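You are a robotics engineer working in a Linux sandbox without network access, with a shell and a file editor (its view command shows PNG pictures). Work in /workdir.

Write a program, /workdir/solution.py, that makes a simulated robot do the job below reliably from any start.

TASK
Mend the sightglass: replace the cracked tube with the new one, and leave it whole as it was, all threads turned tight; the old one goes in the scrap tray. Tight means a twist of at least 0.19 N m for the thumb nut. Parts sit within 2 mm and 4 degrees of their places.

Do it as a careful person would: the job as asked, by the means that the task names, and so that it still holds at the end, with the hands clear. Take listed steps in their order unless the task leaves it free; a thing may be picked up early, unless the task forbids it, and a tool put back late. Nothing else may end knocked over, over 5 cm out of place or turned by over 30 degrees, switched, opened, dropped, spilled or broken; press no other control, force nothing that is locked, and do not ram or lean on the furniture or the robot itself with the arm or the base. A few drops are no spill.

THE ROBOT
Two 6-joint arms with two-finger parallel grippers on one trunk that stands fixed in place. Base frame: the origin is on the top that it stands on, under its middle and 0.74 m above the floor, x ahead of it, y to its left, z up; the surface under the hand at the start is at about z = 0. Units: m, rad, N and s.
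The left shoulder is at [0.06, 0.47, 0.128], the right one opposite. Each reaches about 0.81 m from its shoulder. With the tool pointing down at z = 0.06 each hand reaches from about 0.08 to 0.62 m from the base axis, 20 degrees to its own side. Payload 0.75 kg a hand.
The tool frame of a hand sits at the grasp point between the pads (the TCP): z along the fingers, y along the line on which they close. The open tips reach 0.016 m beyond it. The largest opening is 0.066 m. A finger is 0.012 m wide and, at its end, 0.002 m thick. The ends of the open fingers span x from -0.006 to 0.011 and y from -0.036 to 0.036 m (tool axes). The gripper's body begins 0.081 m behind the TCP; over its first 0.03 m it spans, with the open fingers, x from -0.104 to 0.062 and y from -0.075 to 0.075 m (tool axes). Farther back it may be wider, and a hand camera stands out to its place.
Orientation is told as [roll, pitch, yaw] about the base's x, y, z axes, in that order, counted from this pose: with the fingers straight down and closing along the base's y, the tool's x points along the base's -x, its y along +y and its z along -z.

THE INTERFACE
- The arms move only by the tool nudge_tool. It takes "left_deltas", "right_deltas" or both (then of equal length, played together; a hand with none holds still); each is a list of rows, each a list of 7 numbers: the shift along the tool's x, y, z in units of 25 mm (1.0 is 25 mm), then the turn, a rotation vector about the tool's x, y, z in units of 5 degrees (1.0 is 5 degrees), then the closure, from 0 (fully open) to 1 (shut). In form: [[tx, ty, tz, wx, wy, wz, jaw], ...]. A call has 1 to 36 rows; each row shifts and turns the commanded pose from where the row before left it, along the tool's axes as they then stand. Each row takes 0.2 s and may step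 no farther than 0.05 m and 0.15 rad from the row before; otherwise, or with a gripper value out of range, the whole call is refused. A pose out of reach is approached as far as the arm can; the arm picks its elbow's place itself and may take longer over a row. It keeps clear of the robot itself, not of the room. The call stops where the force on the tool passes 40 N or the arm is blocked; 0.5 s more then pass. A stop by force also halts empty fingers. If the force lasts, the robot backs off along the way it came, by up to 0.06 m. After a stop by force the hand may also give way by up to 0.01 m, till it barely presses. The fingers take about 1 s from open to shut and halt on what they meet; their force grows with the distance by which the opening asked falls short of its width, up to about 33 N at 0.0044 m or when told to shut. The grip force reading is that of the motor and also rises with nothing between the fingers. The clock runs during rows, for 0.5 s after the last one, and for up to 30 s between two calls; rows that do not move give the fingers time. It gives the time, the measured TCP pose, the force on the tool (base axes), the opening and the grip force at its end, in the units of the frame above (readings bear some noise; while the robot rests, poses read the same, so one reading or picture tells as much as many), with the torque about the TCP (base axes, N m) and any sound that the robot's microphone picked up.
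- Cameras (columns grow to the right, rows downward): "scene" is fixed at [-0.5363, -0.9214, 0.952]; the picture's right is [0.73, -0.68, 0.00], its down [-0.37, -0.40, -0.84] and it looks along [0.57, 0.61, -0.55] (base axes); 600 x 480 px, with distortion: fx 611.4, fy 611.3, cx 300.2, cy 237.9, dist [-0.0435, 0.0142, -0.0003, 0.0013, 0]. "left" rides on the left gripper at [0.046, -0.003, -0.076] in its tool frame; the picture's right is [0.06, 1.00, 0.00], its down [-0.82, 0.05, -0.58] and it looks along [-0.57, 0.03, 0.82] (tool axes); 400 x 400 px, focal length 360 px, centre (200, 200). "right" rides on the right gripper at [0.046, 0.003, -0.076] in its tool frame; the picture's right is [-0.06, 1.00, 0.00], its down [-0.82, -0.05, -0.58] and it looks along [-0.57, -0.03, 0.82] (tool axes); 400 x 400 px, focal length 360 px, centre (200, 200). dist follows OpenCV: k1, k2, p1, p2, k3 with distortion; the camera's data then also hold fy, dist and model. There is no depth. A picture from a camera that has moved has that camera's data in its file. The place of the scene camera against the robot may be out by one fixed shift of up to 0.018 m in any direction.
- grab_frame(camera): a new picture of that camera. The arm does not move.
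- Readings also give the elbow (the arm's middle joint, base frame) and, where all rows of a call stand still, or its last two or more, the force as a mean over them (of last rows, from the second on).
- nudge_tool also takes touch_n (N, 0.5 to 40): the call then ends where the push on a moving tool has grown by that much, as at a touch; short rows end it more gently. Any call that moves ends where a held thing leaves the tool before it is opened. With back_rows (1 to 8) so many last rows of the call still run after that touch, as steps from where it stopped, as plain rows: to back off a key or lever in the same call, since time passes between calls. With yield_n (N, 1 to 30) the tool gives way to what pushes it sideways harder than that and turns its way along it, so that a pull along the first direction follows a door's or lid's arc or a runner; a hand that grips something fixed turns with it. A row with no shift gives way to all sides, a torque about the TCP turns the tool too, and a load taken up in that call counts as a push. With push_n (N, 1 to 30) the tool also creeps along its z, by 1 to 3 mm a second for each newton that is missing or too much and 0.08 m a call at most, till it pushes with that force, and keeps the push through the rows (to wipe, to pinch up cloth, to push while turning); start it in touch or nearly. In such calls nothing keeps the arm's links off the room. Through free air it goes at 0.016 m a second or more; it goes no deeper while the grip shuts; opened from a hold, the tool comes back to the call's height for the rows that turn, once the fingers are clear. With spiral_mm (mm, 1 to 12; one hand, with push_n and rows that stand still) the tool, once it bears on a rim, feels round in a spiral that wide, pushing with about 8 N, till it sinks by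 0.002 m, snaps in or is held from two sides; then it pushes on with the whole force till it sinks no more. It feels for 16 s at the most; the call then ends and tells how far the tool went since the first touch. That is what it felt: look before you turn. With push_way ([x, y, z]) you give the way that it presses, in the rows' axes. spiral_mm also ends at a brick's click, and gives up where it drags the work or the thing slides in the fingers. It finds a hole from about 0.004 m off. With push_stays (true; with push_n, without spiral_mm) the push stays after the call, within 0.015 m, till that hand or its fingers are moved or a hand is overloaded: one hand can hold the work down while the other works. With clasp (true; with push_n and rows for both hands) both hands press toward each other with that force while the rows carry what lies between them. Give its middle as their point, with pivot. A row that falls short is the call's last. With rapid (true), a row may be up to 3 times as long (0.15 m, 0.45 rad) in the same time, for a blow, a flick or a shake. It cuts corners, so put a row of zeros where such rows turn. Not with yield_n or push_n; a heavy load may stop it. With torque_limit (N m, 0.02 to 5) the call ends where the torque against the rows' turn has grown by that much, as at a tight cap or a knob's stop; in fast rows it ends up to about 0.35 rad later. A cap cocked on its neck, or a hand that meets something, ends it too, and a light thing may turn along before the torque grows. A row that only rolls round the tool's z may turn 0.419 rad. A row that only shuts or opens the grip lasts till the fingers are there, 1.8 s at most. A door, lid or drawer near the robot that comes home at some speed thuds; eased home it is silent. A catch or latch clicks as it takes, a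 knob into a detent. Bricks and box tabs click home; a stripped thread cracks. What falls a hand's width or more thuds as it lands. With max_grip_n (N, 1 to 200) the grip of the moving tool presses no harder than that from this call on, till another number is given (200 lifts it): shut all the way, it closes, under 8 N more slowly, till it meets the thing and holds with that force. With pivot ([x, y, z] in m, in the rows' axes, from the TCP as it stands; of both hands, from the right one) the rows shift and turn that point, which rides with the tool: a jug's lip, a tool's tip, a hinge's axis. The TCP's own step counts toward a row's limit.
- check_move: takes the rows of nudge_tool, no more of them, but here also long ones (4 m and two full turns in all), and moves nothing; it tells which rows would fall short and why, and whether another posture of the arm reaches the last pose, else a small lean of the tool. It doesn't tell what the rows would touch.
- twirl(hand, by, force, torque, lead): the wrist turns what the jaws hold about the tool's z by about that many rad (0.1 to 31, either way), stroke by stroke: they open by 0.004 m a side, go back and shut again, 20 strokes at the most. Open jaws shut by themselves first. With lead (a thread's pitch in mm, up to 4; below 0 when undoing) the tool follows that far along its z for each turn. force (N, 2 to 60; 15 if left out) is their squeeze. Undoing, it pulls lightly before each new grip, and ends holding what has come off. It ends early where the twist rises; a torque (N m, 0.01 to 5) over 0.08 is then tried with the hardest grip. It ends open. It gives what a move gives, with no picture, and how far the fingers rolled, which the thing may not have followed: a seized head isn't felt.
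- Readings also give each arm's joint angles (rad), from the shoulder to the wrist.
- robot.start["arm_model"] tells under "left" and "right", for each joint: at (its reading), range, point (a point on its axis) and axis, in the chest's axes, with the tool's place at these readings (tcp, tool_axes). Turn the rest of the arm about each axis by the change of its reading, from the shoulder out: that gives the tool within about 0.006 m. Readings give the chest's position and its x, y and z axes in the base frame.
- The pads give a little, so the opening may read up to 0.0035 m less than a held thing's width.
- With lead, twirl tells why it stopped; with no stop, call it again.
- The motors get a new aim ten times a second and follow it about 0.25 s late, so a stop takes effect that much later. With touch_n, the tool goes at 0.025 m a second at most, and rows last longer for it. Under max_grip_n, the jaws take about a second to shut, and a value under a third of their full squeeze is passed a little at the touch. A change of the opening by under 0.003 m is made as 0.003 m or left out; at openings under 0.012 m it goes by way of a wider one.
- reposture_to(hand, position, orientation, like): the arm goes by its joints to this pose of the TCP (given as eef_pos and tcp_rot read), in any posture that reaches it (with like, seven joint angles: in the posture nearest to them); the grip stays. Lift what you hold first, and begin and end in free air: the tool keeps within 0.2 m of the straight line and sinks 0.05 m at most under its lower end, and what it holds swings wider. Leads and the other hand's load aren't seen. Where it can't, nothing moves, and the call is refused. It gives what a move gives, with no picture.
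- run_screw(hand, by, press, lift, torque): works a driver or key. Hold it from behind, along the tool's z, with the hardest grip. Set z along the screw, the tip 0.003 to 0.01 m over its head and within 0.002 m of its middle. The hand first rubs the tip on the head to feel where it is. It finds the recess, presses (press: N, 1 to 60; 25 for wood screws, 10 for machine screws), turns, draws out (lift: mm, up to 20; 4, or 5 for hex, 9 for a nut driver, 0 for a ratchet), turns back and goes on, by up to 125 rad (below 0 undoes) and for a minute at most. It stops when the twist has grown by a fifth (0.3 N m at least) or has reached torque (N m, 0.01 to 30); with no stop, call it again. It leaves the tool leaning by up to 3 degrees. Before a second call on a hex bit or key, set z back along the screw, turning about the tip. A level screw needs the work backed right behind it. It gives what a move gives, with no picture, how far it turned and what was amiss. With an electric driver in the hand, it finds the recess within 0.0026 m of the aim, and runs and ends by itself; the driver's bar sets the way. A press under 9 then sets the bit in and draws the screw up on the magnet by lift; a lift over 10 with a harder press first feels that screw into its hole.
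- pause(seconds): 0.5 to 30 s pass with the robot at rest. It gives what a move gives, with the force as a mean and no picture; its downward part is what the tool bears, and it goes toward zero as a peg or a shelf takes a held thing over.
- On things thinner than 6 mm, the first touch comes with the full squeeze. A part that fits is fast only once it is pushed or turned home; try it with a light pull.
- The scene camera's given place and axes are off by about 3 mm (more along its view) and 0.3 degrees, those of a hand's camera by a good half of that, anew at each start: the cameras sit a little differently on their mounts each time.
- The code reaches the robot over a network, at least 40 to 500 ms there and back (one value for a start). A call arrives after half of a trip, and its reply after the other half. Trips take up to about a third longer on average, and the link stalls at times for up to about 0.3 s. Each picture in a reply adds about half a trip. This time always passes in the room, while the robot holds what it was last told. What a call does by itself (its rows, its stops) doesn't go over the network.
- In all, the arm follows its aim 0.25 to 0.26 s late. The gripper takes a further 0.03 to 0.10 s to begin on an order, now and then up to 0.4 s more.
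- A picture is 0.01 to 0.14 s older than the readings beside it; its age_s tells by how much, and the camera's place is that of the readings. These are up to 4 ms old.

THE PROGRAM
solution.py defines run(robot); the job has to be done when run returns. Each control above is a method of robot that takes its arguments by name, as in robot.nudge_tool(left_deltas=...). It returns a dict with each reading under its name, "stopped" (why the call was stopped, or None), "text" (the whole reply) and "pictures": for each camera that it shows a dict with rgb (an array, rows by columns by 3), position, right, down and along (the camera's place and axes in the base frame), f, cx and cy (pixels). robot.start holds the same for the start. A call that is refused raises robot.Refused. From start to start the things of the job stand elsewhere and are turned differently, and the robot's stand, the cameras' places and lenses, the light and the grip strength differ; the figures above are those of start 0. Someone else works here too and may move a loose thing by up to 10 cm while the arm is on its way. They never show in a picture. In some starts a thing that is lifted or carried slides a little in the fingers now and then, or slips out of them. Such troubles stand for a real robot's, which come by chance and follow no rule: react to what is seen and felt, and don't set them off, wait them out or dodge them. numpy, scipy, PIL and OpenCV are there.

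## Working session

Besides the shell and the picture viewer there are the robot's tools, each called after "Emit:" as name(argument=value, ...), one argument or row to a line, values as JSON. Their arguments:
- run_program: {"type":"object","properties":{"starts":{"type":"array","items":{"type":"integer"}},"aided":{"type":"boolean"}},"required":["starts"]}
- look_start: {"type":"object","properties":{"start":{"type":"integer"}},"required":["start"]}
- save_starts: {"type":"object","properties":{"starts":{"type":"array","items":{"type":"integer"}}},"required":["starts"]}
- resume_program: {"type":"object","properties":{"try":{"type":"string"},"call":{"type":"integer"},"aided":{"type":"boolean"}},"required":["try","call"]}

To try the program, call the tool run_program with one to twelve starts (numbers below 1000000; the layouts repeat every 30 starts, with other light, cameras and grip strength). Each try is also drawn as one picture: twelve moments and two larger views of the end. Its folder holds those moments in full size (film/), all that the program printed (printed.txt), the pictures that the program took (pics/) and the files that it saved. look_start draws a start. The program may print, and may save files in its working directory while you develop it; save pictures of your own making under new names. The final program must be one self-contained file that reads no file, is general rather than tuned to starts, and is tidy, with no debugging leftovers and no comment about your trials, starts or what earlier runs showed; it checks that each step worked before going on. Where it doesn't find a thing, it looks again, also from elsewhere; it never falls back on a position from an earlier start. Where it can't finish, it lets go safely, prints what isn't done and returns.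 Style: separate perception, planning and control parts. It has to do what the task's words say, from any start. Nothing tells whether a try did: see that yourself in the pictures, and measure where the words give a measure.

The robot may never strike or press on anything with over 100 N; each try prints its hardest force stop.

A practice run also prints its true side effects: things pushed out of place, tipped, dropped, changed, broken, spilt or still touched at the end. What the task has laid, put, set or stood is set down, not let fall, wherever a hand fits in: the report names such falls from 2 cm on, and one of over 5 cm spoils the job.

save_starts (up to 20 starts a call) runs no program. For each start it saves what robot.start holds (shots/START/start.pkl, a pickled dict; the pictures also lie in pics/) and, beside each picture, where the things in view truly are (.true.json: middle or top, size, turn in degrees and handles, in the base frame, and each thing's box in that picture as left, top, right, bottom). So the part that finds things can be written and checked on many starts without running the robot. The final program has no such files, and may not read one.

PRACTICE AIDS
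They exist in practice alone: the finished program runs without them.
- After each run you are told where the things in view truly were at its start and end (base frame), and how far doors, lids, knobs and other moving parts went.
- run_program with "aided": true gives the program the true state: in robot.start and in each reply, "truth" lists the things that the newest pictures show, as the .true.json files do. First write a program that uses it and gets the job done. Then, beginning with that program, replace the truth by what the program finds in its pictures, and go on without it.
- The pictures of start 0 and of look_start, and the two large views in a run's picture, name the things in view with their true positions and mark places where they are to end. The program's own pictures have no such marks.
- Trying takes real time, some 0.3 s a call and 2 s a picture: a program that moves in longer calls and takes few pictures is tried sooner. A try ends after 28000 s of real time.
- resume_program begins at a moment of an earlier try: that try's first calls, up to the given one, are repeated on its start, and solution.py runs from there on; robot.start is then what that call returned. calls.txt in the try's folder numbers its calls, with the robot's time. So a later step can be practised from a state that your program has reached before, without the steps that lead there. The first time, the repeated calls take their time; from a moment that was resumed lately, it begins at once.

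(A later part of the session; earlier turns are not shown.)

```bash
cd /workdir; cat src/60_skills*
```

```text
# --------------------------------------------------------------------------------------
# Control: what a hand can do with the parts
# --------------------------------------------------------------------------------------

class Worker:
    """A hand at the bench."""

    STROKE = 2.85
    NUT_GRIP = 0.043
    TIGHT = 0.36
    NUDGES = np.array([(0, 0), (0, 0), (1, 0), (-1, 0), (0, 1), (0, -1),
                       (1, 1), (-1, -1), (1, -1), (-1, 1)])

    # How deep a part sinks into its seat, how far above that the hand stops to look,
    # the force that presses the part home, and how near home it then has to be.
    SEATINGS = {OLD_TUBE: (0.012, 0.030, 10, 0.0025), NEW_TUBE: (0.008, 0.040, 10, 0.0025),
                UPPER_SEAL: (0.008, 0.025, 5, 0.0055), FLANGE: (0.019, 0.012, 5, 0.0025),
                NUT: (0.008, 0.012, 9, 0.004)}

    def __init__(self, hand, bench):
        self.hand, self.bench = hand, bench
        self.trail = []

    # ---- getting about

    def travel(self, goal):
        """Take the hand to goal; if it meets something on the way, try once more, higher up."""
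        hand, stops = self.hand, 0
        for _ in range(3):
            for way in routes(self.bench, hand, goal, stops * 0.035, self.trail):
                path = hand.path(way)
                if path and not hand.objections(path):
                    break
            else:
                break
            trail, self.trail = self.trail, []
            if hand.follow(path, rest=2):
                self.trail = (trail + way)[-16:]
                return
            stops += bool(hand.reply["stopped"])
            if stops > 1:
                break
        raise Unreachable(f"the {hand.side} hand finds no way")

    def withdraw(self):
        self.travel(pointing_down(self.hand.chain.points[0] * (1, 1, 0) + (0.17, 0, 0.33), 0))

    def best_of(self, part, poses, ignored=(), rise=CARRYING_HEIGHT, T=None):
        """The best of these poses for a hand round a part; the flange keeps its heading."""
        T = part.T if T is None else T
        liked = part.same_turn(T) if part.shape is FLANGE and part.hold is not None else None
        return best_pose(self.bench, self.hand, poses, swept_hull(part.opening), [part, *ignored],
                         rise, liked, T)

    def grip_at_seat(self, glass, part, yaws, seat):
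        poses = [part.grip_pose(yaw, seat) for yaw in yaws]
        return self.best_of(part, poses, [glass.tube, glass.upper_seal, glass.flange], 0.06, seat)

    # ---- looking

    def calibrate(self, stand, tube, looks, enough):
        """Look at the glass from several sides, to learn where the hand truly is."""
        hand = self.hand
        calibration = hand.calibration
        calibration.restart(stand)
        for turn, z, back in looks:
            stand, first = calibration.stand(), not calibration.sightings
            yaw = hand.bearing(stand) + turn
            look = pointing_down(stand[:3, 3] + (0, 0, z) - back * direction(yaw), yaw)
            if self.bench.clearance(apply(look, hand.hull())) < 0.016:
                continue
            try:
                self.travel(look)
            except Unreachable:
                continue
            view = hand.view(spread=spread(0.015, 4 * DEG) if first else spread(0.004, 1.5 * DEG))
            bodies, expected = Glass(stand, tube).bodies(), view.T
            if first:
                scales, rolls = np.linspace(0.88, 1.12, 7), np.linspace(-0.12, 0.12, 7)
                align_roughly(view, bodies, view, 90, scales, rolls)
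            else:
                align_roughly(view, bodies, view, 20)
            fit([view], bodies, 5.0, {view: expected})
            if support(bodies) > SURE:
                calibration.add(hand.q, view)
            if len(calibration.sightings) == enough:
                break
        return len(calibration.sightings) > enough / 2

    def sight(self, glass, loose=(), picture=None):
        """Fit the glass to a picture; gives the shift from the bench's frame to the hand's.

        The parts named as loose may sit a little off their seats, and are moved to fit.
        """
        view = self.hand.view(picture, spread(0.7 * MM, 0.15 * DEG))
        expected, bodies = view.T, list(dict.fromkeys([*glass.bodies(), *loose]))
        for part in loose:
            part.spread = spread((1.5 * MM, 1.5 * MM, 1.0 * MM), (0.5 * DEG, 0.5 * DEG, 0))
        fit([view], bodies, 5.0, screens=[self.hand.load] if self.hand.load else [])
        for part in loose:
            part.spread = None
        return expected @ inverse(view.T)

    def sees_seated(self, glass, part):
        """Whether a picture shows the part where it belongs."""
        part.T = home = glass.home(part)
        self.sight(glass, [part])
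        miss, part.T = gap(home, part.T), home
        return part.support > 0.4 and np.hypot(*miss[:2]) < 1.8 * MM and abs(miss[2]) < 3 * MM

    def see_hold(self):
        """Find how the load sits in the fingers; gives the picture."""
        hand, part = self.hand, self.hand.load
        picture = hand.picture()
        view = View(picture, hand.calibration.mount)
        view.mask_fingers(np.eye(4), hand.opening)
        part.hold = find_hold(view, part)
        return picture

    def locate(self, part, view, centre, reach):
        """Look in a view for a part that is on the table within reach of centre."""
        places = self.bench.free_places(part, centre, reach, 2 * MM)
        others = self.bench.without(part)
        found = find_on_table([view], part.shape, places, others)
        if part.shape is UPPER_SEAL:
            found += find_on_table([view], UPTURNED_SEAL, places, others)
        if part.shape in ON_ITS_SIDE and not surest(found, 0.6):
            found += find_on_table([view], part.shape, places, others, toppled=True)
        unmoved = [body for body in found if np.linalg.norm(gap(part.T, body.T)[:3]) < 6 * MM]
        best = surest(found) or surest(unmoved, 0.4)
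        if best:
            part.settle_at(best.T)
            part.upturned = best.shape is UPTURNED_SEAL
        return bool(best)

    def look_at(self, place, height):
        """A view of a place on the table, or None if the hand cannot get one."""
        self.hand.jaw = 0.0
        try:
            self.travel(vantage(self.bench, self.hand, place, height))
        except Unreachable:
            return None
        return self.hand.view()

    def roam(self, centre, height=0.22, step=0.12):
        """Views of the table with the places that they show, ever farther from centre."""
        places = grid(centre * (1, 1, 0), 4 * step, step)
        for place in sorted(places, key=lambda place: np.linalg.norm(place - centre)):
            if 0.1 < self.hand.radius(pose(place)) < 0.6 and abs(place[0] - 0.12) < 0.32:
                view = self.look_at(place, height)
                if view:
                    yield view, place

    def seek(self, part):
        for view, place in self.roam(part.T[:3, 3]):
            if self.locate(part, view, place, 0.14):
                return
        raise Unfinished(f"the {part.name} is not to be found")

    def back_off(self, part):
        """Open and lift the hand that has lost a part, which has then fallen from about there."""
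        hand = self.hand
        lost = hand.T @ part.hold
        part.T, part.upturned = upright(*lost[:2, 3], 0, heading(lost)), False
        hand.grip(part.opening)
        with suppress(Unreachable):
            hand.move(raised(hand.T, 0.02), step=0.007)

    def sees_on_glass(self, glass, part):
        """Whether a lost part has fallen onto the glass."""
        hand, stand, lost, views = self.hand, glass.stand.T, part.T, []
        part.T, hand.jaw = raised(glass.seat(part), 0.02), 0.0
        for yaw in hand.bearing(stand) + np.array([-0.5, 0.7]):
            self.travel(pointing_down(stand[:3, 3] + (0, 0, 0.25) - 0.045 * direction(yaw), yaw))
            views.append(hand.view())
        rise = glass.seat(part)[2, 3] + self.SEATINGS[part.shape][0] - glass.home(part)[2, 3]
        found = find_on_glass(views, part, glass, rise)
        part.T = found.T if found else lost
        if found:
            glass.add(part)
        return bool(found)

    # ---- taking and putting

    def grasp(self, part, grip):
        """Come down on a part and shut the jaws; False if they do not hold it."""
        hand = self.hand
        hand.grip(part.opening)
        arrived = hand.descend(grip)
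        if not arrived:
            self.bench.snags.append(grip)
        if not (arrived and part.fills(hand.grip(0))):
            hand.grip(part.opening)
            hand.move(raised(hand.T, 0.05), step=0.01)
            return False
        part.hold = inverse(hand.T) @ part.T
        part.hold[1, 3] -= apply(part.hold, (0, 0, part.height - FINGER_TIP))[1] + part.offset[1]
        hand.load = part
        return True

    def take_from_table(self, part):
        hand = self.hand
        for _ in range(8):
            grip = self.best_of(part, table_grips(part))
            above = grip @ pose((0, 0, -max(0.07, CARRYING_HEIGHT + FINGER_TIP - grip[2, 3])))
            hand.jaw, before = 0.0, part.T
            try:
                self.travel(above)
            except Unreachable:
                self.bench.snags.append(grip)
                continue
            seen = self.locate(part, hand.view(), before[:3, 3], 0.11)
            if not seen:
                self.seek(part)
            step = gap(before, part.T) * (1, 1, 1, 1, 1, part.shape is FLANGE or part.toppled)
            if np.linalg.norm(step[:3]) > 0.01 or np.linalg.norm(step[3:]) > 20 * DEG:
                continue
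            if not seen:
                self.travel(above)
            shift = displaced(before, step * (1, 1, 1, 0, 0, 1)) @ inverse(before)
            if self.grasp(part, shift @ grip):
                hand.move(raised(hand.T, 0.015), step=0.005)
                return
        raise Unfinished(f"the {part.name} could not be taken")

    def draw_out(self, height):
        """Lift the load straight up, as long as it comes easily."""
        hand, start = self.hand, self.hand.T
        for z in np.arange(3, height / MM + 3, 3.5) * MM:
            hand.move(raised(start, z), rest=2)
            if hand.push() < -20:
                hand.pressing = True
                hand.relax()
                return False
        return True

    def grip_in_glass(self, glass, part, yaws):
        """Grip a part that sits in the glass; a tube that leans is gripped along its own axis."""
        hand = self.hand
        for _ in range(3):
            grip = self.grip_at_seat(glass, part, yaws, part.T)
            hand.jaw = 0.0
            self.travel(raised(grip, 0.06))
            picture = hand.picture()
            part.T = self.sight(glass, [part], picture) @ part.T
            grip = part.grip_pose(heading(grip))
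            doubtful = part.shape in TUBES and part.support < 0.65
            leaning = doubtful and find_leaning(hand.view(picture), part, [glass.stand])
            if leaning:
                part.T = leaning.T
                grips = [part.T @ part.grip_pose(yaw, np.eye(4)) for yaw in ANY_YAW]
                grip = self.best_of(part, grips, [glass.lower_seal], 0.06)
                self.travel(grip @ pose((0, 0, -0.06)))
            if self.grasp(part, grip):
                glass.remove(part)
                return
            if leaning:
                part.T = glass.seat(part)
        raise Unfinished(f"the {part.name} could not be gripped")

    def take_from_glass(self, glass, part, yaws, depth):
        """Lift a part off the glass, where it is held by depth of overlap."""
        for _ in range(3):
            self.grip_in_glass(glass, part, yaws)
            if self.draw_out(depth):
                return
            self.hand.press(raised(self.hand.T, -depth), 5)
            self.release()
            glass.add(part)
        raise Unfinished(f"the {part.name} does not come off")

    def rock_out(self):
        """Tip the held tube over the edge of its foot, so that its seal lets go, and lift it."""
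        hand = self.hand
        hand.press(raised(hand.T, -6 * MM), 7)
        start, edge = hand.T, pose((-0.022, 0, hand.load.height))
        for angle in np.arange(3 * DEG, 11.9 * DEG - tilt(start), 3 * DEG):
            tipped = start @ edge @ pose(axes=rot((0, angle, 0))) @ inverse(edge)
            hand.move(raised(tipped, -2 * MM), rest=2)
            hand.pressing = True
            hand.press(raised(tipped, -6 * MM), 10)
        hand.relax()
        self.draw_out(0.014)
        hand.through([raised(start, 0.026), raised(start, 0.045)], step=0.005, rest=2)

    def take_tube_out(self, glass, tube):
        """Lift a tube out of the glass and leave the lower seal behind."""
        yaws = glass.rod_yaws[:1]
        for _ in range(8):
            self.grip_in_glass(glass, tube, yaws)
            self.rock_out()
            view = self.hand.view(self.see_hold())
            if not (seal_clings(view, tube) or seat_is_empty(view, glass.lower_seal, tube)):
                return
            self.insert(glass, yaws)
            self.release()
            tube.T = glass.seat(tube)
            glass.add(tube)
        raise Unfinished("the lower seal does not stay in its seat")

    def release(self):
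        hand, part = self.hand, self.hand.load
        hand.relax()
        part.T, hand.load = hand.T @ part.hold, None
        hand.grip(part.opening)
        hand.move(raised(hand.T, 0.035), step=0.007)

    def hover(self, spot, ignored=()):
        """Bring the load over a spot; gives the tool's pose for standing it there, and a view."""
        part = self.hand.load
        goal = self.best_of(part, placings(self.bench, self.hand, spot), ignored, T=spot)
        rest = goal @ part.hold
        self.travel(raised(goal, 0.055))
        view = self.hand.view(self.see_hold())
        return rest @ inverse(part.hold), view

    def set_down(self, goal):
        """Lower the load till it stands, and let go; False if it does not come to stand at goal."""
        hand, part = self.hand, self.hand.load
        for height in (0.032, 0.005):
            rests = not hand.descend(raised(goal, height), 2 * MM)
            if rests:
                break
        if not (rests or hand.press(raised(goal, -0.022), 4)) or hand.T[2, 3] > goal[2, 3] + 0.016:
            hand.move(raised(goal, 0.055), step=0.007)
            return False
        self.release()
        rest = goal @ part.hold
        part.T = displaced(rest, gap(rest, part.T) * (1, 1, 0, 0, 0, 1))
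        return True

    def set_down_here(self):
        """Lower the load straight down till it stands on something, and let go."""
        self.hand.press(at_height(self.hand.T, 0.015), 4, step=3 * MM)
        self.release()

    def turn_over(self, seal):
        """Stand an upturned seal on its edge, and push it on over with the fingertips."""
        hand, yaw = self.hand, turning_yaw(self.bench, self.hand, seal, seal.T, 0.0)
        if yaw is None:
            return
        hand.jaw = 0.0
        self.travel(quarter_turn(at_height(seal.T, 0.06), yaw)[-1])
        if not self.locate(seal, hand.view(), seal.T[:3, 3], 0.012):
            return
        flat, on_edge, aloft = (quarter_turn(at_height(seal.T, z), yaw)
                                for z in (0.005, 0.024, 0.045))
        hand.through(aloft[::-1], step=0.008)
        if hand.descend(flat[0], within=MM) and hand.grip(0) > 0.01:
            hand.through(aloft, step=0.008)
            if hand.descend(raised(on_edge[-1], 8 * MM), within=MM):
                hand.press(on_edge[-1], 4)
            hand.relax()
            hand.grip(JAW_TRAVEL)
            behind, beyond = (pointing_down(seal.T[:3, 3] + way * direction(yaw), yaw)
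                              for way in (-0.027, 0.015))
            hand.through([aloft[-1], at_height(behind, 0.065), at_height(behind, 0.05)], step=0.006)
            hand.grip(0.024)
            hand.move(at_height(beyond, 0.05), step=0.003, rest=2)
            seal.T = pose(0.025 * direction(yaw)) @ seal.T
        hand.grip(JAW_TRAVEL)
        hand.move(raised(hand.T, 0.04), step=0.007)

    def insert(self, glass, yaws):
        """Put the load into its seat in the glass; gives the tool's pose for that."""
        hand, part = self.hand, self.hand.load
        depth, above, force, within = self.SEATINGS[part.shape]
        loose = [glass.tube] if part.shape is UPPER_SEAL else []
        grip = self.grip_at_seat(glass, part, yaws, glass.seat(part))
        self.travel(raised(grip, depth + above))
        is_tube = part.shape in TUBES
        twists = np.array([0, 7, -7, 0] if is_tube else [0]) * DEG
        for count, (twist, nudge) in enumerate(product(twists, self.NUDGES), 1):
            seat = self.sight(glass, loose, self.see_hold()) @ glass.seat(part)
            yaw = heading(grip) + twist
            if part.shape is FLANGE:
                yaw += wrapped(part.same_turn(seat) - yaw, THIRDS[1])
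            goal = part.held_pose(yaw, pose((*nudge * 1.3 * MM, 0)) @ seat)
            if hand.descend(raised(goal, depth + 3 * MM)):
                hand.press(raised(goal, -3 * MM), force)
            if hand.T[2, 3] < goal[2, 3] + within:
                return goal
            hand.move(raised(goal, depth + 0.012), step=0.004, rest=2)
            if is_tube and count % len(self.NUDGES) == 0:
                self.rub_seal_in(part.held_pose(yaw, seat))
        raise Unfinished(f"the {part.name} does not go into its seat")

    def rub_seal_in(self, goal):
        """Rub the held tube round on a lower seal that lies askew, till that drops into place."""
        hand = self.hand
        hand.descend(raised(goal, 0.018))
        hand.press(goal, 4)
        first = hand.T[2, 3]
        for angle in np.arange(0, 3 * TURN, 60 * DEG):
            aim = pose(5 * MM * direction(angle)) @ goal
            hand.move(at_height(aim, hand.T[2, 3] - MM * (hand.push() < 5)), rest=2)
            hand.pressing = True
            if hand.T[2, 3] < first - 1.8 * MM:
                break
        hand.move(raised(goal, 0.024), step=0.004, rest=2)

    def centre_tube(self, glass):
        """Lift the seated tube a little and lower it again, till it is on the axis of the glass."""
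        hand, tube = self.hand, self.hand.load
        hand.relax()
        height = hand.T[2, 3] + 1.5 * MM
        for _ in range(8):
            self.sight(glass, [tube])
            miss = gap(tube.T, glass.stand.T)[:3] * (1, 1, 0)
            if np.linalg.norm(miss) < 0.7 * MM:
                return
            goal = tube.held_pose(heading(hand.T), pose(miss) @ hand.T @ tube.hold)
            hand.move(at_height(goal, height + 2.5 * MM), rest=2)
            hand.descend(at_height(goal, height), within=0.4 * MM)

    def press_seal_home(self, glass):
        """Push the upper seal down on the tube with both fingertips."""
        hand, seal = self.hand, glass.upper_seal
        yaw = heading(self.grip_at_seat(glass, glass.tube, glass.rod_yaws, glass.tube.T))
        goal = pointing_down(apply(glass.home(seal), (0, 0, 0.011 + FINGER_TIP)), yaw)
        hand.grip(0.04)
        self.travel(raised(goal, 0.025))
        goal = self.sight(glass, [seal]) @ goal
        if hand.descend(raised(goal, 0.008), within=MM):
            hand.press(raised(goal, -2 * MM), 6)
        hand.move(raised(goal, 0.03), step=0.007)

    # ---- threads

    def centre_on(self, nut):
        """Bring the tool over a nut; never too low, where the fingers would meet the flange."""
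        hand = self.hand
        for _ in range(4):
            goal = pointing_down(nut.T[:3, 3] + (0, 0, self.NUT_GRIP), heading(hand.T))
            miss = gap(goal, hand.T)[:3] / MM
            if np.hypot(*miss[:2]) < 1.3 and -1.3 < miss[2] < 2.2 and tilt(hand.T) < DEG:
                return
            hand.move(goal, rest=2)
            hand.relax()
        if hand.T[2, 3] < goal[2, 3] - 1.3 * MM:
            hand.move(raised(goal, 3 * MM), rest=2)
            hand.relax()

    def stroke(self, nut, start, by, **options):
        """Let go of a nut, roll back to start, grip it and turn it; gives the turns made."""
        hand = self.hand
        hand.jaw = 1 - nut.opening / JAW_TRAVEL
        if hand.T[2, 3] < nut.T[2, 3] + self.NUT_GRIP - 1.3 * MM:
            self.centre_on(nut)
        hand.roll(start)
        self.centre_on(nut)
        hand.jaw, before = 1.0, hand.q[5]
        hand.roll(np.clip(before + by, -self.STROKE, self.STROKE), **options)
        turns = (hand.q[5] - before) / TURN if nut.fills(hand.opening) else 0.0
        nut.T = at_height(nut.T, min(nut.T[2, 3] + turns * PITCH, THREAD_START))
        return turns

    def reach_nut(self, glass, nut, roll):
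        """Bring the open fingers round a nut on its rod."""
        hand = self.hand
        nut.T, yaw = glass.home(nut), hand.bearing(nut.T) + roll
        hand.jaw = 1 - nut.opening / JAW_TRAVEL
        self.travel(pointing_down(nut.T[:3, 3] + (0, 0, self.NUT_GRIP + 0.03), yaw))
        nut.T = upright(*apply(self.sight(glass), nut.T[:3, 3]))
        hand.descend(pointing_down(nut.T[:3, 3] + (0, 0, self.NUT_GRIP), yaw), within=MM)
        hand.relax()

    def unscrew(self, glass, nut):
        hand, turns = self.hand, 0.0
        self.reach_nut(glass, nut, 0.0)
        for _ in range(12):
            turns += self.stroke(nut, -self.STROKE, TURN)
            if turns > 6.2:
                nut.hold = inverse(hand.T) @ nut.T
                if self.draw_out(ROD_TOP - THREAD_START + 3 * MM):
                    hand.load = nut
                    glass.remove(nut)
                    return
        raise Unfinished("a thumb nut does not come off")

    def screw_on(self, glass):
        """Set the held nut on its rod and spin it down to just above the flange."""
        hand, nut, turns = self.hand, self.hand.load, 5.6
        nut.T = self.insert(glass, ANY_YAW) @ nut.hold
        hand.load = None
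        hand.relax()
        while turns > 0.03:
            turns += self.stroke(nut, self.STROKE, -turns * TURN, torque_limit=0.25)
            if hand.reply["stopped"] or not nut.fills(hand.opening):
                break
        self.leave_nut(nut)

    def feels_tight(self):
        """Turn a gripped nut on in small steps, as long as it resists; True once it is tight."""
        hand, felt = self.hand, []
        for _ in range(14):
            hand.send([[0, 0, 0, 0, 0, 0.025 / (5 * DEG), 1.0]] + hand.still(1))
            felt.append(hand.reading("ft_torque")[2])
            if len(felt) > 2 and not 0.13 < np.mean(felt[-2:]) < self.TIGHT:
                break
        return np.mean(felt[-2:]) >= self.TIGHT

    def tighten(self, glass, nut, angle):
        """Give a nut at most this much more of a turn; True if it was tight already."""
        hand = self.hand
        self.reach_nut(glass, nut, angle / 2)
        hand.grip(0)
        start = hand.q[5]
        tight = self.feels_tight()
        if not tight and not hand.roll(start - angle, 0.1, torque_limit=0.2):
            tight = self.feels_tight()
        turned = start - hand.q[5]
        self.leave_nut(nut)
        return tight and turned < 15 * DEG

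    def leave_nut(self, nut):
        hand = self.hand
        hand.send([[0, 0, 0, 0, 0, -0.03 / (5 * DEG), 1.0]])
        hand.grip(nut.opening)
        hand.move(raised(hand.T, 0.03), step=0.007)
```

```bash
cd /workdir; cat src/20_parts* src/30_perception* src/35_finding*
```

```text
# --------------------------------------------------------------------------------------
# The parts. Each has its origin in the middle of its foot.
# --------------------------------------------------------------------------------------

THIRDS = np.arange(3) * 120 * DEG
ROD_PLACES = [0.044 * direction(angle) for angle in THIRDS]
NUT_SEAT, THREAD_START, ROD_TOP, PITCH = 0.146, 0.152, 0.160, 0.001
TRAY_FLOOR = 0.004


def polygon(corners, contrast=0):
    return Shape(lines=[(corners[k - 1], corners[k], contrast) for k in range(len(corners))])


def box(half_x, half_y, top):
    corners = [(x * half_x, y * half_y, top) for x, y in ((1, 1), (-1, 1), (-1, -1), (1, -1))]
    block = np.r_[np.eye(3), -np.eye(3)[:2]], np.array([half_x, half_y, top, half_x, half_y])
    return polygon(corners) + Shape(blocks=[block])


def nut_shape():
    knob, stem, foot, neck, top = 0.0125, 0.0075, 0.009, 0.0225, 0.036
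    return Shape([(0, 0, 0, 0.012, neck, top), (0, 0, 0, stem, 0, neck), (0, 0, 0, foot, 0, 0.003)],
                 [(0, 0, 0.012, top, 1), (0, 0, knob, neck, 1), (0, 0, foot, 0.002, 0)],
                 [(0, 0, knob, 0.024, 0.035, 1), (0, 0, stem, 0.004, neck, 0)])


def flange_shape():
    bore, lip, rim = 0.0173, 0.0252, 0.0539
    return Shape([(0, 0, bore, rim, 0.005, 0.011), (0, 0, bore, 0.0193, 0.011, 0.030),
                  (0, 0, bore, lip, 0.030, 0.0337)],
                 [(0, 0, rim, 0.011, 0), (0, 0, rim, 0.005, 0), (0, 0, lip, 0.0337, 0),
                  (0, 0, bore, 0.0337, 1)]
                 + [(x, y, 0.0034, 0.011, 0) for x, y, _ in ROD_PLACES])


def stand_shape():
    rim, rod, shelf = 0.0539, 0.0029, 0.0594
    rods = Shape([(x, y, 0, rod, shelf, ROD_TOP) for x, y, _ in ROD_PLACES],
                 [(x, y, rod, ROD_TOP - 0.0003, 0) for x, y, _ in ROD_PLACES],
                 [(x, y, rod, shelf, ROD_TOP, 0) for x, y, _ in ROD_PLACES])
    return rods + box(0.0601, 0.0697, 0.006) + Shape(
        [(0, 0, 0, rim, 0.0535, shelf), (0, 0, 0, 0.02, 0, 0.0535)], [(0, 0, rim, shelf, 0)])


def seal_shapes():
    """A seal with its lip up, and one with its lip down."""
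    hole, skirt, outer, lip, top = 0.0179, 0.0225, 0.025, 0.003, 0.011
    wall = Shape([(0, 0, skirt, outer, 0, top)], [(0, 0, outer, top, 0), (0, 0, outer, 0, 0)])
    lip_up, lip_down = (
        Shape([(0, 0, hole, outer, z, z + lip)], [(0, 0, hole, z + lip, 0), (0, 0, hole, z, 0)])
        for z in (top - lip, 0))
    return wall + lip_up, wall + lip_down + Shape(circles=[(0, 0, skirt, top, 0)])


def tube_shape(clear):
    inner, outer, top = 0.0183, 0.0219, 0.0755
    rings = [(0, 0, outer, z, BLUE_LINE) for z in (0.0147, 0.038, 0.0623)]
    mouth = [(0, 0, inner, top, 0)]
    return Shape([(0, 0, inner, outer, 0, top)],
                 [(0, 0, outer, top, 0), (0, 0, outer, 0, 0)] + (rings if clear else mouth),
                 [(0, 0, outer, 0, top, 0)], opaque=not clear)


def leaflet_shape():
    half, front, ridge, top = 0.21, -0.096, 0.055, 0.265
    face = np.array([0, -top, ridge - front]) / np.hypot(top, ridge - front)
    normals = np.array([face, (1, 0, 0), (-1, 0, 0), (0, 1, 0), (0, 0, 1)])
    corners = [(-half, front, 0.004), (half, front, 0.004), (half, ridge, top), (-half, ridge, top)]
    offsets = np.array([face @ corners[0], half, half, -front, top])
    return polygon(corners) + Shape(blocks=[(normals, offsets)])


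NUT, FLANGE, STAND = nut_shape(), flange_shape(), stand_shape()
NEW_TUBE, OLD_TUBE = TUBES = tube_shape(True), tube_shape(False)
UPPER_SEAL, UPTURNED_SEAL = seal_shapes()
LOWER_SEAL = Shape([(0, 0, 0.0225, 0.025, 0, 0.011)])
TRAY, LEAFLET = box(0.0746, 0.0597, 0.036), leaflet_shape()
MAST = Shape([(0, 0, 0, 0.047, 0, 0.05), (0, 0, 0, 0.033, 0, 0.11)]
             + [(0.023 - z / 3, 0, 0, 0.025, z, z + 0.05) for z in np.arange(0.11, 0.5, 0.05)])
BELL = Shape([(0, 0, 0, 0.032, 0, 0.032)])
ARM_BASE = Shape([(0, 0, 0, 0.10, 0, 0.02), (0, 0, 0, 0.062, 0, 0.18)])

# How a part lies that has toppled: its top toward x, and the place to grip it over the origin.
ON_ITS_SIDE = {shape: pose((0, 0, z), rot((0, angle * DEG, 0))) @ pose((0, 0, -grip))
               for shape, z, angle, grip in ((NUT, 0.0135, 81, 0.029), (NEW_TUBE, 0.022, 90, 0.038),
                                             (OLD_TUBE, 0.022, 90, 0.038))}

# The outline of one finger as its camera sees it, in tool axes, from its gripping face.
FINGER = np.array([[17.3, 23.8, -30.0], [8.2, 3.1, 16.5], [8.2, 0.0, 16.5],
                   [-1.5, 0.0, 16.5], [-21.7, 5.7, -40.0]]) * MM
FINGER_TIP = 0.0165
PADS = np.array([0, 0, FINGER_TIP / 2])
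JAW_TRAVEL = 0.066


def finger_outlines(opening):
    return [FINGER * (1, side, 1) + (0, side * opening / 2, 0) for side in (-1, 1)]


def fingers_shape(opening):
    return Shape(lines=[(outline[k], outline[k + 1], 0)
                        for outline in finger_outlines(opening) for k in (0, 2, 3)])


def hand_hull(opening):
    """Points on the fingers and under the gripper's body, in tool axes."""
    tip = np.linspace((8, 3, 16), (-2, 3, 16), 5)
    root = np.linspace((25, 45, -81), (-36, 45, -81), 5)
    finger = np.linspace(tip, root, 12).reshape(-1, 3) * MM + (0, opening / 2, 0)
    return np.concatenate([finger, finger * (1, -1, 1),
                           grid((-0.021, 0, -0.081), (0.083, 0.075), 0.015),
                           grid((-0.025, 0, -0.115), (0.105, 0.075), 0.03)])


def swept_hull(opening):
    """Points on the hand and in the space that it comes through, with a margin round its body."""
    body = [grid((-0.021, 0, -z), (0.091, 0.084), 0.014) for z in np.arange(0.081, 0.2, 0.014)]
    return np.concatenate([hand_hull(opening), hand_hull(opening) - (0, 0, 0.09), *body])


class Part(Body):
    """A thing that the hands handle, with the way it is gripped.

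    The TCP stands height above its foot and offset from its axis, in tool axes. The jaws
    come down with the given opening and read between the two widths when they hold it.
    """

    GRIPS = {NUT: (0.039, (0, 0, 0), 0.036, (0.0215, 0.0275)),
             FLANGE: (0.036, (0, 0, 0), 0.066, (0.0453, 0.0513)),
             NEW_TUBE: (0.075, (0, 0, 0), 0.058, (0.0397, 0.0457)),
             OLD_TUBE: (0.075, (0, 0, 0), 0.056, (0.0397, 0.0457)),
             UPPER_SEAL: (0.023, (-0.0033, 0.0215, 0), 0.022, (0.004, 0.01))}

    def __init__(self, name, shape, T):
        super().__init__(shape, T)
        self.name = name
        self.height, self.offset, self.opening = self.GRIPS[shape][:3]
        self.hold, self.upturned = None, False

    @property
    def widths(self):
        """An upturned seal offers the fingers only its thin skirt."""
        return (0.0006, 0.01) if self.upturned else self.GRIPS[self.shape][3]

    def fills(self, opening):
        return self.widths[0] < opening < self.widths[1]

    @property
    def toppled(self):
        return tilt(self.T) > 45 * DEG

    def settle_at(self, T):
        """Take on the pose T, or one that looks the same and is turned less from the last."""
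        if tilt(T) < 45 * DEG:
            alike = [T @ upright(0, 0, 0, turn) for turn in THIRDS]
        else:
            side = ON_ITS_SIDE[self.shape]
            turns = [0] if self.shape is NUT else [0, np.pi]
            alike = [T @ inverse(side) @ upright(0, 0, 0, turn) @ side for turn in turns]
        self.T = min(alike, key=lambda T: np.linalg.norm(gap(self.T, T)[3:]))

    def same_turn(self, T):
        """The heading of the hand for holding the part at T just as it last held it."""
        return heading(T @ inverse(self.hold))

    def grip_pose(self, yaw, T=None, lean=0.0):
        """The tool's pose for gripping the part where it is, or where it would be at T."""
        middle = apply(self.T if T is None else T, (0, 0, self.height))
        leaning = pose(PADS, rot((0, lean, 0))) @ pose(-PADS)
        return pointing_down(middle, yaw) @ leaning @ pose(self.offset)

    def side_grips(self, T, grips):
        """The tool's poses for gripping the part on its side at T, for each turn and lean."""
        side = ON_ITS_SIDE[self.shape]
        middle = apply(T, (0, 0, -side[0, 3] / side[0, 2]))
        return [pointing_down(middle, heading(T) + turn) @ pose(axes=rot((0, lean, 0)))
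                @ pose(-PADS) for turn, lean in grips]

    def held_pose(self, yaw, T):
        """The tool's pose, turned to yaw, that holds the part upright at T."""
        tool = inverse(self.hold)
        return upright(*T[:3, 3], yaw - heading(tool)) @ tool


class Glass:
    """The sight glass and the parts that sit in it."""

    SEATS = {OLD_TUBE: 0.061, NEW_TUBE: 0.061, UPPER_SEAL: 0.129, FLANGE: 0.136}

    def __init__(self, stand, tube=OLD_TUBE):
        self.stand = Body(STAND, stand)
        self.lower_seal = Body(LOWER_SEAL, raised(stand, 0.058))
        self.tube = Part("cracked tube", tube, raised(stand, self.SEATS[tube]))
        self.upper_seal = Part("upper seal", UPPER_SEAL, raised(stand, self.SEATS[UPPER_SEAL]))
        self.flange = Part("top flange", FLANGE, raised(stand, self.SEATS[FLANGE]))
        self.nuts = [Part("thumb nut", NUT, stand @ pose(place + (0, 0, NUT_SEAT)))
                     for place in ROD_PLACES]
        self.rod_yaws = heading(stand) + THIRDS
        self.seated = [self.tube, self.upper_seal, self.flange, *self.nuts]

    def seat(self, part):
        """Where a part belongs; for a nut, where it meets the thread of its rod."""
        if part.shape is NUT:
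            return self.stand.T @ pose(ROD_PLACES[self.nuts.index(part)] + (0, 0, THREAD_START))
        if part.shape is UPPER_SEAL:
            return pose(apply(self.tube.T, (0, 0, self.SEATS[UPPER_SEAL] - self.SEATS[NEW_TUBE])))
        return self.home(part)

    def home(self, part):
        """Where a part is to end."""
        if part.shape is NUT:
            return at_height(self.seat(part), NUT_SEAT)
        return raised(self.stand.T, self.SEATS[part.shape])

    def bodies(self):
        return [self.stand, self.lower_seal, *self.seated]

    def remove(self, part):
        self.seated.remove(part)

    def add(self, part):
        self.seated.append(part)


# --------------------------------------------------------------------------------------
# Perception: fitting shapes to the edges in pictures
# --------------------------------------------------------------------------------------

def camera_pose(picture):
    axes = np.array([picture["right"], picture["down"], picture["along"]]).T
    return pose(picture["position"], orthonormal(axes))


class View:
    """A picture with its camera's pose. With a spread, a fit may correct that pose."""

    def __init__(self, picture, T=None, spread=None):
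        self.rgb = np.asarray(picture["rgb"])
        self.T = camera_pose(picture) if T is None else T
        self.spread = spread
        self.information = None
        self.focal = np.array([picture["f"], picture.get("fy", picture["f"])])
        self.centre = np.array([picture["cx"], picture["cy"]]) - 0.5
        if "dist" in picture:
            K = np.eye(3)
            K[:2, :2], K[:2, 2] = np.diag(self.focal), self.centre
            self.rgb = cv2.undistort(self.rgb, K, np.asarray(picture["dist"], float))
        self.tone = cv2.GaussianBlur(16 * np.sqrt(self.rgb.astype(np.float32) + 4), (0, 0), 0.8)
        self.gx = cv2.Sobel(self.tone, cv2.CV_32F, 1, 0, scale=1 / 8)
        self.gy = cv2.Sobel(self.tone, cv2.CV_32F, 0, 1, scale=1 / 8)
        blueness = self.tone @ np.float32([-0.4, -0.6, 1.0])
        self.blue = blueness - cv2.GaussianBlur(blueness, (0, 0), 3.0)
        self.clear = np.zeros(self.rgb.shape[:2], np.uint8)
        self.clear[3:-3, 3:-3] = 1

    def local(self, points):
        return (np.asarray(points) - self.T[:3, 3]) @ self.T[:3, :3]

    def project(self, points):
        X = self.local(points)
        return X[..., :2] / np.maximum(X[..., 2:], 1e-3) * self.focal + self.centre

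    def rays(self, pixels):
        flat = (np.asarray(pixels) - self.centre) / self.focal
        return np.concatenate([flat, np.ones_like(flat[..., :1])], -1) @ self.T[:3, :3].T

    def on_plane(self, pixels, z):
        ray = self.rays(pixels)
        return self.T[:3, 3] + ray * (z - self.T[2, 3]) / np.minimum(ray[..., 2:], -1e-3)

    def index(self, points):
        """Row and column of each point; what is out of the picture falls on its border."""
        X = self.local(points)
        pixels = X[..., :2] / np.maximum(X[..., 2:], 1e-3) * self.focal + self.centre + 0.5
        pixels = np.clip(pixels * (X[..., 2:] > 0.02), 0, np.array(self.clear.shape[::-1]) - 1)
        return pixels[..., 1].astype(int), pixels[..., 0].astype(int)

    def shows(self, points):
        """Which points fall on the part of the picture that the fingers leave free."""
        return self.clear[self.index(points)] > 0

    def shade(self, points):
        return np.median(self.rgb[self.index(points)].mean(-1))

    def mask_fingers(self, tool, opening):
        height = self.clear.shape[0]
        covered = np.zeros_like(self.clear)
        for side, outline in zip((-1, 1), finger_outlines(opening)):
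            u = self.project(apply(tool, outline))
            outer, lower = u[0] + 3 * (u[0] - u[1]), u[4] + 2 * (u[4] - u[3])
            corner = (outer[0] + side * height, 3 * height)
            cv2.fillPoly(covered, [np.round([outer, *u, lower, corner]).astype(np.int32)], 1)
        self.clear[cv2.dilate(covered, np.ones((7, 7), np.uint8)) > 0] = 0

    def mask(self, body):
        outline = cv2.convexHull(self.project(apply(body.T, body.shape.hull())).astype(np.int32))
        cv2.fillConvexPoly(self.clear, outline, 0)
        cv2.polylines(self.clear, [outline], True, 0, 7)

    def edge_candidates(self, pixels, normals, contrast, reach):
        """Offsets and strengths of the edges that cross each normal within reach pixels."""
        t = np.arange(-reach, reach + 0.01, 0.5)
        tangents = np.c_[-normals[:, 1], normals[:, 0]]
        across = along = blue = 0
        for k in (-1.5, 0, 1.5):
            at = pixels[:, None] + normals[:, None] * t[:, None] + k * tangents[:, None]
            at = at.astype(np.float32)
            gx, gy, line = (cv2.remap(g, at[..., 0], at[..., 1], cv2.INTER_LINEAR) / 3
                            for g in (self.gx, self.gy, self.blue))
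            blue = blue + line
            across = across + gx * normals[:, None, :1] + gy * normals[:, None, 1:]
            along = along + gx * tangents[:, None, :1] + gy * tangents[:, None, 1:]
        strength = np.sqrt((across ** 2).mean(2))
        fitting = np.sqrt((along ** 2).mean(2)) < 0.5 * strength + 0.3
        fitting &= across.mean(2) * contrast[:, None] >= 0
        printed = contrast == BLUE_LINE
        strength[printed], fitting[printed] = blue[printed], True
        a, b, c = strength[:, :-2], strength[:, 1:-1], strength[:, 2:]
        peak = (b > a) & (b >= c) & (b > 0.5) & fitting[:, 1:-1]
        offset = t[1:-1] + 0.25 * (a - c) / np.minimum(a - 2 * b + c, -1e-6)
< truncated lines 324-404 >
...]]
    for body in bodies:
        trust = np.concatenate(trusts[body])
        body.points, body.support = len(trust), trust.sum() / max(len(trust), 1)


def support(bodies):
    return sum(b.support * b.points for b in bodies) / max(1, sum(b.points for b in bodies))


class EdgeMap:
    """Edge strength of a view by direction, blurred, for scoring many guesses quickly."""

    BINS = 24

    def __init__(self, view, blur=1.5):
        power = (view.gx ** 2 + view.gy ** 2).mean(2)
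        angle = np.arctan2(view.gy.mean(2), view.gx.mean(2))

        def soften(power, share=1.0):
            m = (power / (power + 9) * share * view.clear).astype(np.float32)
            m = cv2.GaussianBlur(cv2.dilate(m, None), (0, 0), blur)
            return m - cv2.GaussianBlur(m, (0, 0), 8 * blur)

        maps = [soften(power, np.maximum(0, np.cos(angle - TURN * k / self.BINS)) ** 8)
                for k in range(self.BINS)]
        either = np.maximum(maps, np.roll(maps, self.BINS // 2, 0))
        self.maps = np.concatenate([maps, either, [soften(view.blue.clip(0) ** 2)]])

    def layers(self, normals, contrast, roll=0.0):
        angle = np.arctan2(normals[:, 1], normals[:, 0]) + roll + np.pi * (contrast < 0)
        layer = np.round(angle / TURN * self.BINS).astype(int) % self.BINS
        return np.where(contrast == BLUE_LINE, 2 * self.BINS, layer + self.BINS * (contrast == 0))

    def best_shift(self, pixels, layers, reach):
        """The shift of all pixels, up to reach, that puts most of them on their edges."""
        height, width = self.maps.shape[1:]
        total = np.zeros((2 * reach + 1, 2 * reach + 1), np.float32)
        for (x, y), layer in zip(np.round(pixels).astype(int) - reach, layers):
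            x0, y0 = max(x, 0), max(y, 0)
            x1, y1 = min(x + 2 * reach + 1, width), min(y + 2 * reach + 1, height)
            if x1 > x0 and y1 > y0:
                total[y0 - y:y1 - y, x0 - x:x1 - x] += self.maps[layer, y0:y1, x0:x1]
        row, column = np.unravel_index(total.argmax(), total.shape)
        return total[row, column] / max(len(pixels), 1), np.array([column, row]) - reach


def align_roughly(view, bodies, item, reach, scales=(1.0,), rolls=(0.0,)):
    """Slide the bodies' outline over the picture and move item, a view or body, to match."""
    shown = bodies if item is view else [item]
    outlines = [Outline(view, body, bodies, spacing=8.0) for body in shown]
    pixels, normals, contrast = (np.concatenate([getattr(o, name) for o in outlines])
                                 for name in ("pixels", "normals", "contrast"))
    if len(pixels) < 10:
        return
    edges, middle, found = EdgeMap(view), pixels.mean(0), []
    for scale in scales:
        for roll in rolls:
            warped = (pixels - middle) @ (scale * rot((0, 0, roll))[:2, :2]).T + middle
            score, shift = edges.best_shift(warped, edges.layers(normals, contrast, roll), reach)
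            found.append((score, warped + shift))
    target = max(found, key=lambda f: f[0])[1]
    anchor = item.T

    def misses(step):
        item.T = displaced(anchor, step * item.spread)
        seen = np.concatenate([view.project(apply(o.body.T, o.own)) for o in outlines])
        return np.r_[(seen - target).ravel() / np.sqrt(len(target)), step]

    misses(least_squares(misses, np.zeros(6))[0])


def least_squares(misses, x, rounds=5):
    """Gauss-Newton on parameters of about unit size; gives the solution and its covariance."""
    for _ in range(rounds):
        r = misses(x)
        J = np.array([misses(x + 1e-3 * e) - r for e in np.eye(len(x))]).T / 1e-3
        covariance = np.linalg.inv(J.T @ J)
        x = x - covariance @ J.T @ r
    return x, covariance


# --------------------------------------------------------------------------------------
# Perception: searching pictures for things
# --------------------------------------------------------------------------------------

TABLE_CELLS = (61, 101)
TABLE = grid((0.15, 0.1, 0), (0.3, 0.5), 0.01)
SURE = 0.5
AMBER, RED, BLUE = (18, 48), (-20, 15), (200, 240)


def outline_scores(view, edges, bodies, places):
    """How well the edges agree with the bodies, when these are shifted to each place."""
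    scores = np.zeros(len(places))
    tile = 0.3 * np.linalg.norm(places - view.T[:3, 3], axis=1).min()
    tiles = np.floor((places[:, :2] - places[:, :2].min(0)) / tile) @ (1, 1000)
    for key in np.unique(tiles):
        members = np.flatnonzero(tiles == key)
        middle = places[members].mean(0)
        if view.local(middle)[2] < 0.03:
            continue
        moved = [Body(body.shape, pose(middle) @ body.T) for body in bodies]
        outlines = [Outline(view, body, moved, spacing=7.0, clipped=False) for body in moved]
        points = np.concatenate([apply(o.body.T, o.own) for o in outlines])
        layers = np.concatenate([edges.layers(o.normals, o.contrast) for o in outlines])
        rows, columns = view.index(points + (places[members] - middle)[:, None])
        scores[members] = (edges.maps[layers, rows, columns] * view.clear[rows, columns]).mean(1)
    return scores


def search(views, build, places, turns=(np.eye(3),), count=3, blur=1.5, apart=0.015):
    """The best few poses, from places and turns, for the bodies that build makes of a pose."""
    if not len(places):
        return []
    maps = [EdgeMap(view, blur) for view in views]
    scores = np.array([sum(outline_scores(view, edges, build(pose(axes=turn)), places)
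                           for view, edges in zip(views, maps)) for turn in turns])
    best, found = scores.max(0), []
    for _ in range(count):
        k = best.argmax()
        found.append((best[k], pose(places[k], turns[scores[:, k].argmax()])))
        best[np.linalg.norm(places - places[k], axis=1) < apart] = -np.inf
    return found


def surest(bodies, least=SURE):
    """The body that the pictures support best, or None if none is supported well enough."""
    return max((body for body in bodies if body.support > least),
               key=lambda body: body.support, default=None)


def yaws(first, last, step):
    return [rot((0, 0, yaw * DEG)) for yaw in np.arange(first, last, step)]


def coloured_places(view, hues, z, count=3, width=0.0):
    """Where the largest patches of a strong colour, and of some width, lie at height z."""
    hsv = cv2.cvtColor(cv2.GaussianBlur(view.rgb, (0, 0), 0.8), cv2.COLOR_RGB2HSV).astype(float)
    mask = ((2 * hsv[..., 0] - hues[0]) % 360 < hues[1] - hues[0]) & (hsv[..., 1] > 110)
    labels, _ = ndimage.label(ndimage.binary_closing(mask & (hsv[..., 2] > 35), iterations=2))
    sizes, places = np.bincount(labels.ravel(), minlength=2)[1:], []
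    for k in np.argsort(-sizes)[:10]:
        if sizes[k] >= 8:
            place = view.on_plane(np.array(ndimage.center_of_mass(labels == k + 1))[::-1], z)
            across = np.sqrt(sizes[k]) * view.local(place)[2] / view.focal[0]
            if np.hypot(*place[:2]) < 0.8 and across > width:
                places.append(place * (1, 1, 0))
    return places[:count]


def bare_table(views, things, centre):
    """For each place of TABLE, how far round it some view shows nothing but plain table."""
    bare = np.zeros(len(TABLE), bool)
    for view in views:
        seen, at = in_sight(view, TABLE + (0, 0, MM), things), view.index(TABLE)
        sample = seen & (np.linalg.norm(TABLE - centre, axis=1) < 0.3)
        if sample.sum() > 50:
            colour = cv2.GaussianBlur(view.tone, (0, 0), 1.0)[at]
            ratio = colour / np.median(colour[sample], axis=0)
            edge = np.sqrt((view.gx ** 2 + view.gy ** 2).mean(2))[at]
            plain = (abs(ratio.mean(1) - 1) < 0.15) & (np.ptp(ratio, axis=1) < 0.05) & (edge < 3)
            bare |= seen & plain
    bare = ndimage.median_filter(bare.reshape(TABLE_CELLS[::-1]), 3)
    return 0.01 * ndimage.distance_transform_edt(np.pad(bare, 1))[1:-1, 1:-1].ravel()


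def in_sight(view, points, screens):
    seen = view.shows(points)
    for screen in screens:
        back = inverse(screen.T)
        seen &= ~screen.shape.hides(apply(back, points), apply(back, view.T[:3, 3]))
    return seen


def find_on_table(views, shape, places, screens, toppled=False):
    """Bodies of this shape that may stand, or lie toppled, at one of the places."""
    def build(T):
        return [Body(shape, T @ rest)]

    rest, turns = (ON_ITS_SIDE[shape], yaws(0, 360, 10)) if toppled else (np.eye(4), [np.eye(3)])
    middles = places + apply(rest, shape.hull()).mean(0)
    places = places[np.any([in_sight(view, middles, screens) for view in views], axis=0)]
    found = []
    for _, T in search(views, build, places, turns, blur=1.2, apart=0.02):
        body = build(T)[0]
        body.spread = spread((3 * MM, 3 * MM, MM), (0.2 * DEG, 0.2 * DEG, 5 * DEG * toppled))
        fit(views, [body], 5.0 if toppled else 3.0, screens=screens)
        if shape is FLANGE:
            turns = [body.T[:3, :3] @ turn for turn in yaws(-60, 60, 2)]
            body.T = search(views, build, body.T[None, :3, 3], turns, count=1, blur=1.0)[0][1]
            body.spread[5] = 3 * DEG
            fit(views, [body], 2.0, screens=screens)
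        whole = min(len(Outline(view, body, clipped=False).own) for view in views)
        if body.points > 0.55 * whole:
            found.append(body)
    return found


def find_on_glass(views, part, glass, rise):
    """A body where the part has fallen onto the glass, up to rise above its home; or None."""
    floor = glass.home(part)[2, 3]
    level = grid(at_height(glass.stand.T, floor)[:3, 3], 0.05, 2 * MM)
    places = np.concatenate([level + (0, 0, z) for z in np.linspace(0, rise, 4)])
    for twin in glass.seated:
        if twin.shape is part.shape:
            places = places[np.linalg.norm(places[:, :2] - twin.T[:2, 3], axis=1) > 0.022]
    found = []
    for _, T in search(views, lambda T: [Body(part.shape, T)], places, [glass.stand.T[:3, :3]]):
        found.append(Body(part.shape, T, spread(3 * MM, (8 * DEG, 8 * DEG, 3 * DEG))))
        fit(views, found[-1:], 8.0, screens=glass.bodies())
    return surest([body for body in found if -4 * MM < body.T[2, 3] - floor < rise + 4 * MM], 0.55)


def find_leaning(view, tube, screens):
    """A leaning body with its foot near the tube's, if one fits better than the tube; or None."""
    places = grid(tube.T[:3, 3] + (0, 0, 6 * MM), 8 * MM, 4 * MM)
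    turns = [rot(lean) for lean in grid(0, 28 * DEG, 4 * DEG)]
    found = []
    for _, T in search([view], lambda T: [Body(tube.shape, T)], places, turns, apart=6 * MM):
        found.append(Body(tube.shape, T, spread(4 * MM, (4 * DEG, 4 * DEG, 0))))
        fit([view], found[-1:], 8.0, screens=screens)
    return surest(found, max(SURE, tube.support + 0.1))


def glass_guesses(view):
    """Poses at which a view may show the sight glass, told by its amber tube."""
    places = [grid(place, 0.05, 0.004) for place in coloured_places(view, AMBER, 0.1)]
    places = np.concatenate([np.zeros((0, 3)), *places])
    return [T for _, T in search([view], lambda T: Glass(T).bodies(), places, yaws(0, 360, 5), 2)]


def find_large(views, shape, places, turns, screens, blur):
    """The surest body of this shape at one of the places and turns, or None."""
    found = []
    for _, T in search(views, lambda T: [Body(shape, T)], places, turns, 5, blur, apart=0.04):
        body = Body(shape, T, spread((0.01, 0.01, MM), (0, 0, 3 * DEG)))
        fit(views, [body], 8.0, screens=screens)
        found.append(Body(shape, upright(*body.T[:2, 3], 0, heading(body.T))))
        found[-1].support = body.support * min(1, body.points / 40)
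    return surest(found, 0.45)


def find_leaflet(views, screens):
    places = grid((0.45, 0.2, 0), (0.2, 0.4), 0.008)
    return find_large(views, LEAFLET, places, yaws(-150, -29, 3), screens, 3.0)


def find_tray(views, screens):
    places = [grid(place, 0.08, 0.004) for view in views
              for place in coloured_places(view, RED, 0.02, 1)]
    places = np.concatenate([np.zeros((0, 3)), *places])
    for screen in screens:
        if not isinstance(screen, Part):
            places = places[screen.shape.distance(apply(inverse(screen.T), places)) > 0.045]
    return find_large(views, TRAY, places, yaws(0, 180, 4), screens, 2.0)


def holds_amber(view, tray):
    """Whether the amber of the cracked tube shows within the tray."""
    return any(np.all(np.abs(apply(inverse(tray.T), place)[:2]) < (0.06, 0.045))
               for place in coloured_places(view, AMBER, 0.035, width=0.025))


def find_bell(views, screens):
    """The blue bell, which is no part of the job but is about the size of a seal; or None."""
    for view in views:
        for place in coloured_places(view, BLUE, 0.018, width=0.035):
            if in_sight(view, place[None] + (0, 0, 0.018), screens):
                return Body(BELL, pose(place))
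    return None


def find_hold(view, part):
    """How a part sits in the fingers, between which it may have slid."""
    def build(T):
        return [Body(part.shape, T @ pose(-PADS) @ part.hold)]

    places = grid(0, (0.006, 0.012), MM)[:, [0, 2, 1]] + PADS + (0, 0, 0.004)
    turns = [rot((0, angle * DEG, 0)) for angle in range(-4, 5, 2)]
    guesses = [build(T)[0] for _, T in search([view], build, places, turns, blur=2.0, apart=0.003)]
    unmoved = Body(part.shape, part.hold)
    for body in (unmoved, *guesses):
        slack = 1 if body is unmoved else 3
        body.spread = spread((slack * MM, MM, 0.8 * slack * MM),
                             (0.4 * DEG, 0.4 * slack * DEG, 3 * DEG * (part.shape is FLANGE)))
        fit([view], [body], 5.0)
    best = max(guesses, key=lambda body: body.support)
    return best.T if best.support > unmoved.support + 0.04 else unmoved.T


def seal_clings(view, tube):
    """Whether a dark ring stands out on either side of the tube's foot."""
    eye = apply(inverse(tube.T), view.T[:3, 3])
    for side in (-1, 1):
        arc = direction(np.arctan2(eye[1], eye[0]) + side * np.arange(76, 94, 2) * DEG)
        ring = min(view.shade(apply(tube.T, r * arc + (0, 0, z)))
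                   for r in (0.0235, 0.025) for z in (0.007, 0.001, -0.005))
        if ring < 0.5 * view.shade(apply(tube.T, 0.033 * arc)):
            return True
    return False


def seat_is_empty(view, seal, tube):
    """Whether light metal shows, past the lifted tube, where the black lower seal belongs."""
    eye = apply(inverse(seal.T), view.T[:3, 3])
    front = np.arctan2(eye[1], eye[0])
    arc, flanks = (direction(front + np.array(angles) * DEG)
                   for angles in (range(-44, 45, 4), (-100, -90, -80, 80, 90, 100)))
    rings = [apply(seal.T, r * arc + (0, 0, 0.003)) for r in (0.0205, 0.022, 0.0235)]
    rings = [ring[in_sight(view, ring, [tube])] for ring in rings]
    darkest = min((view.shade(ring) for ring in rings if len(ring) > 2), default=0)
    return darkest > 0.33 * view.shade(apply(seal.T, 0.042 * flanks))
```

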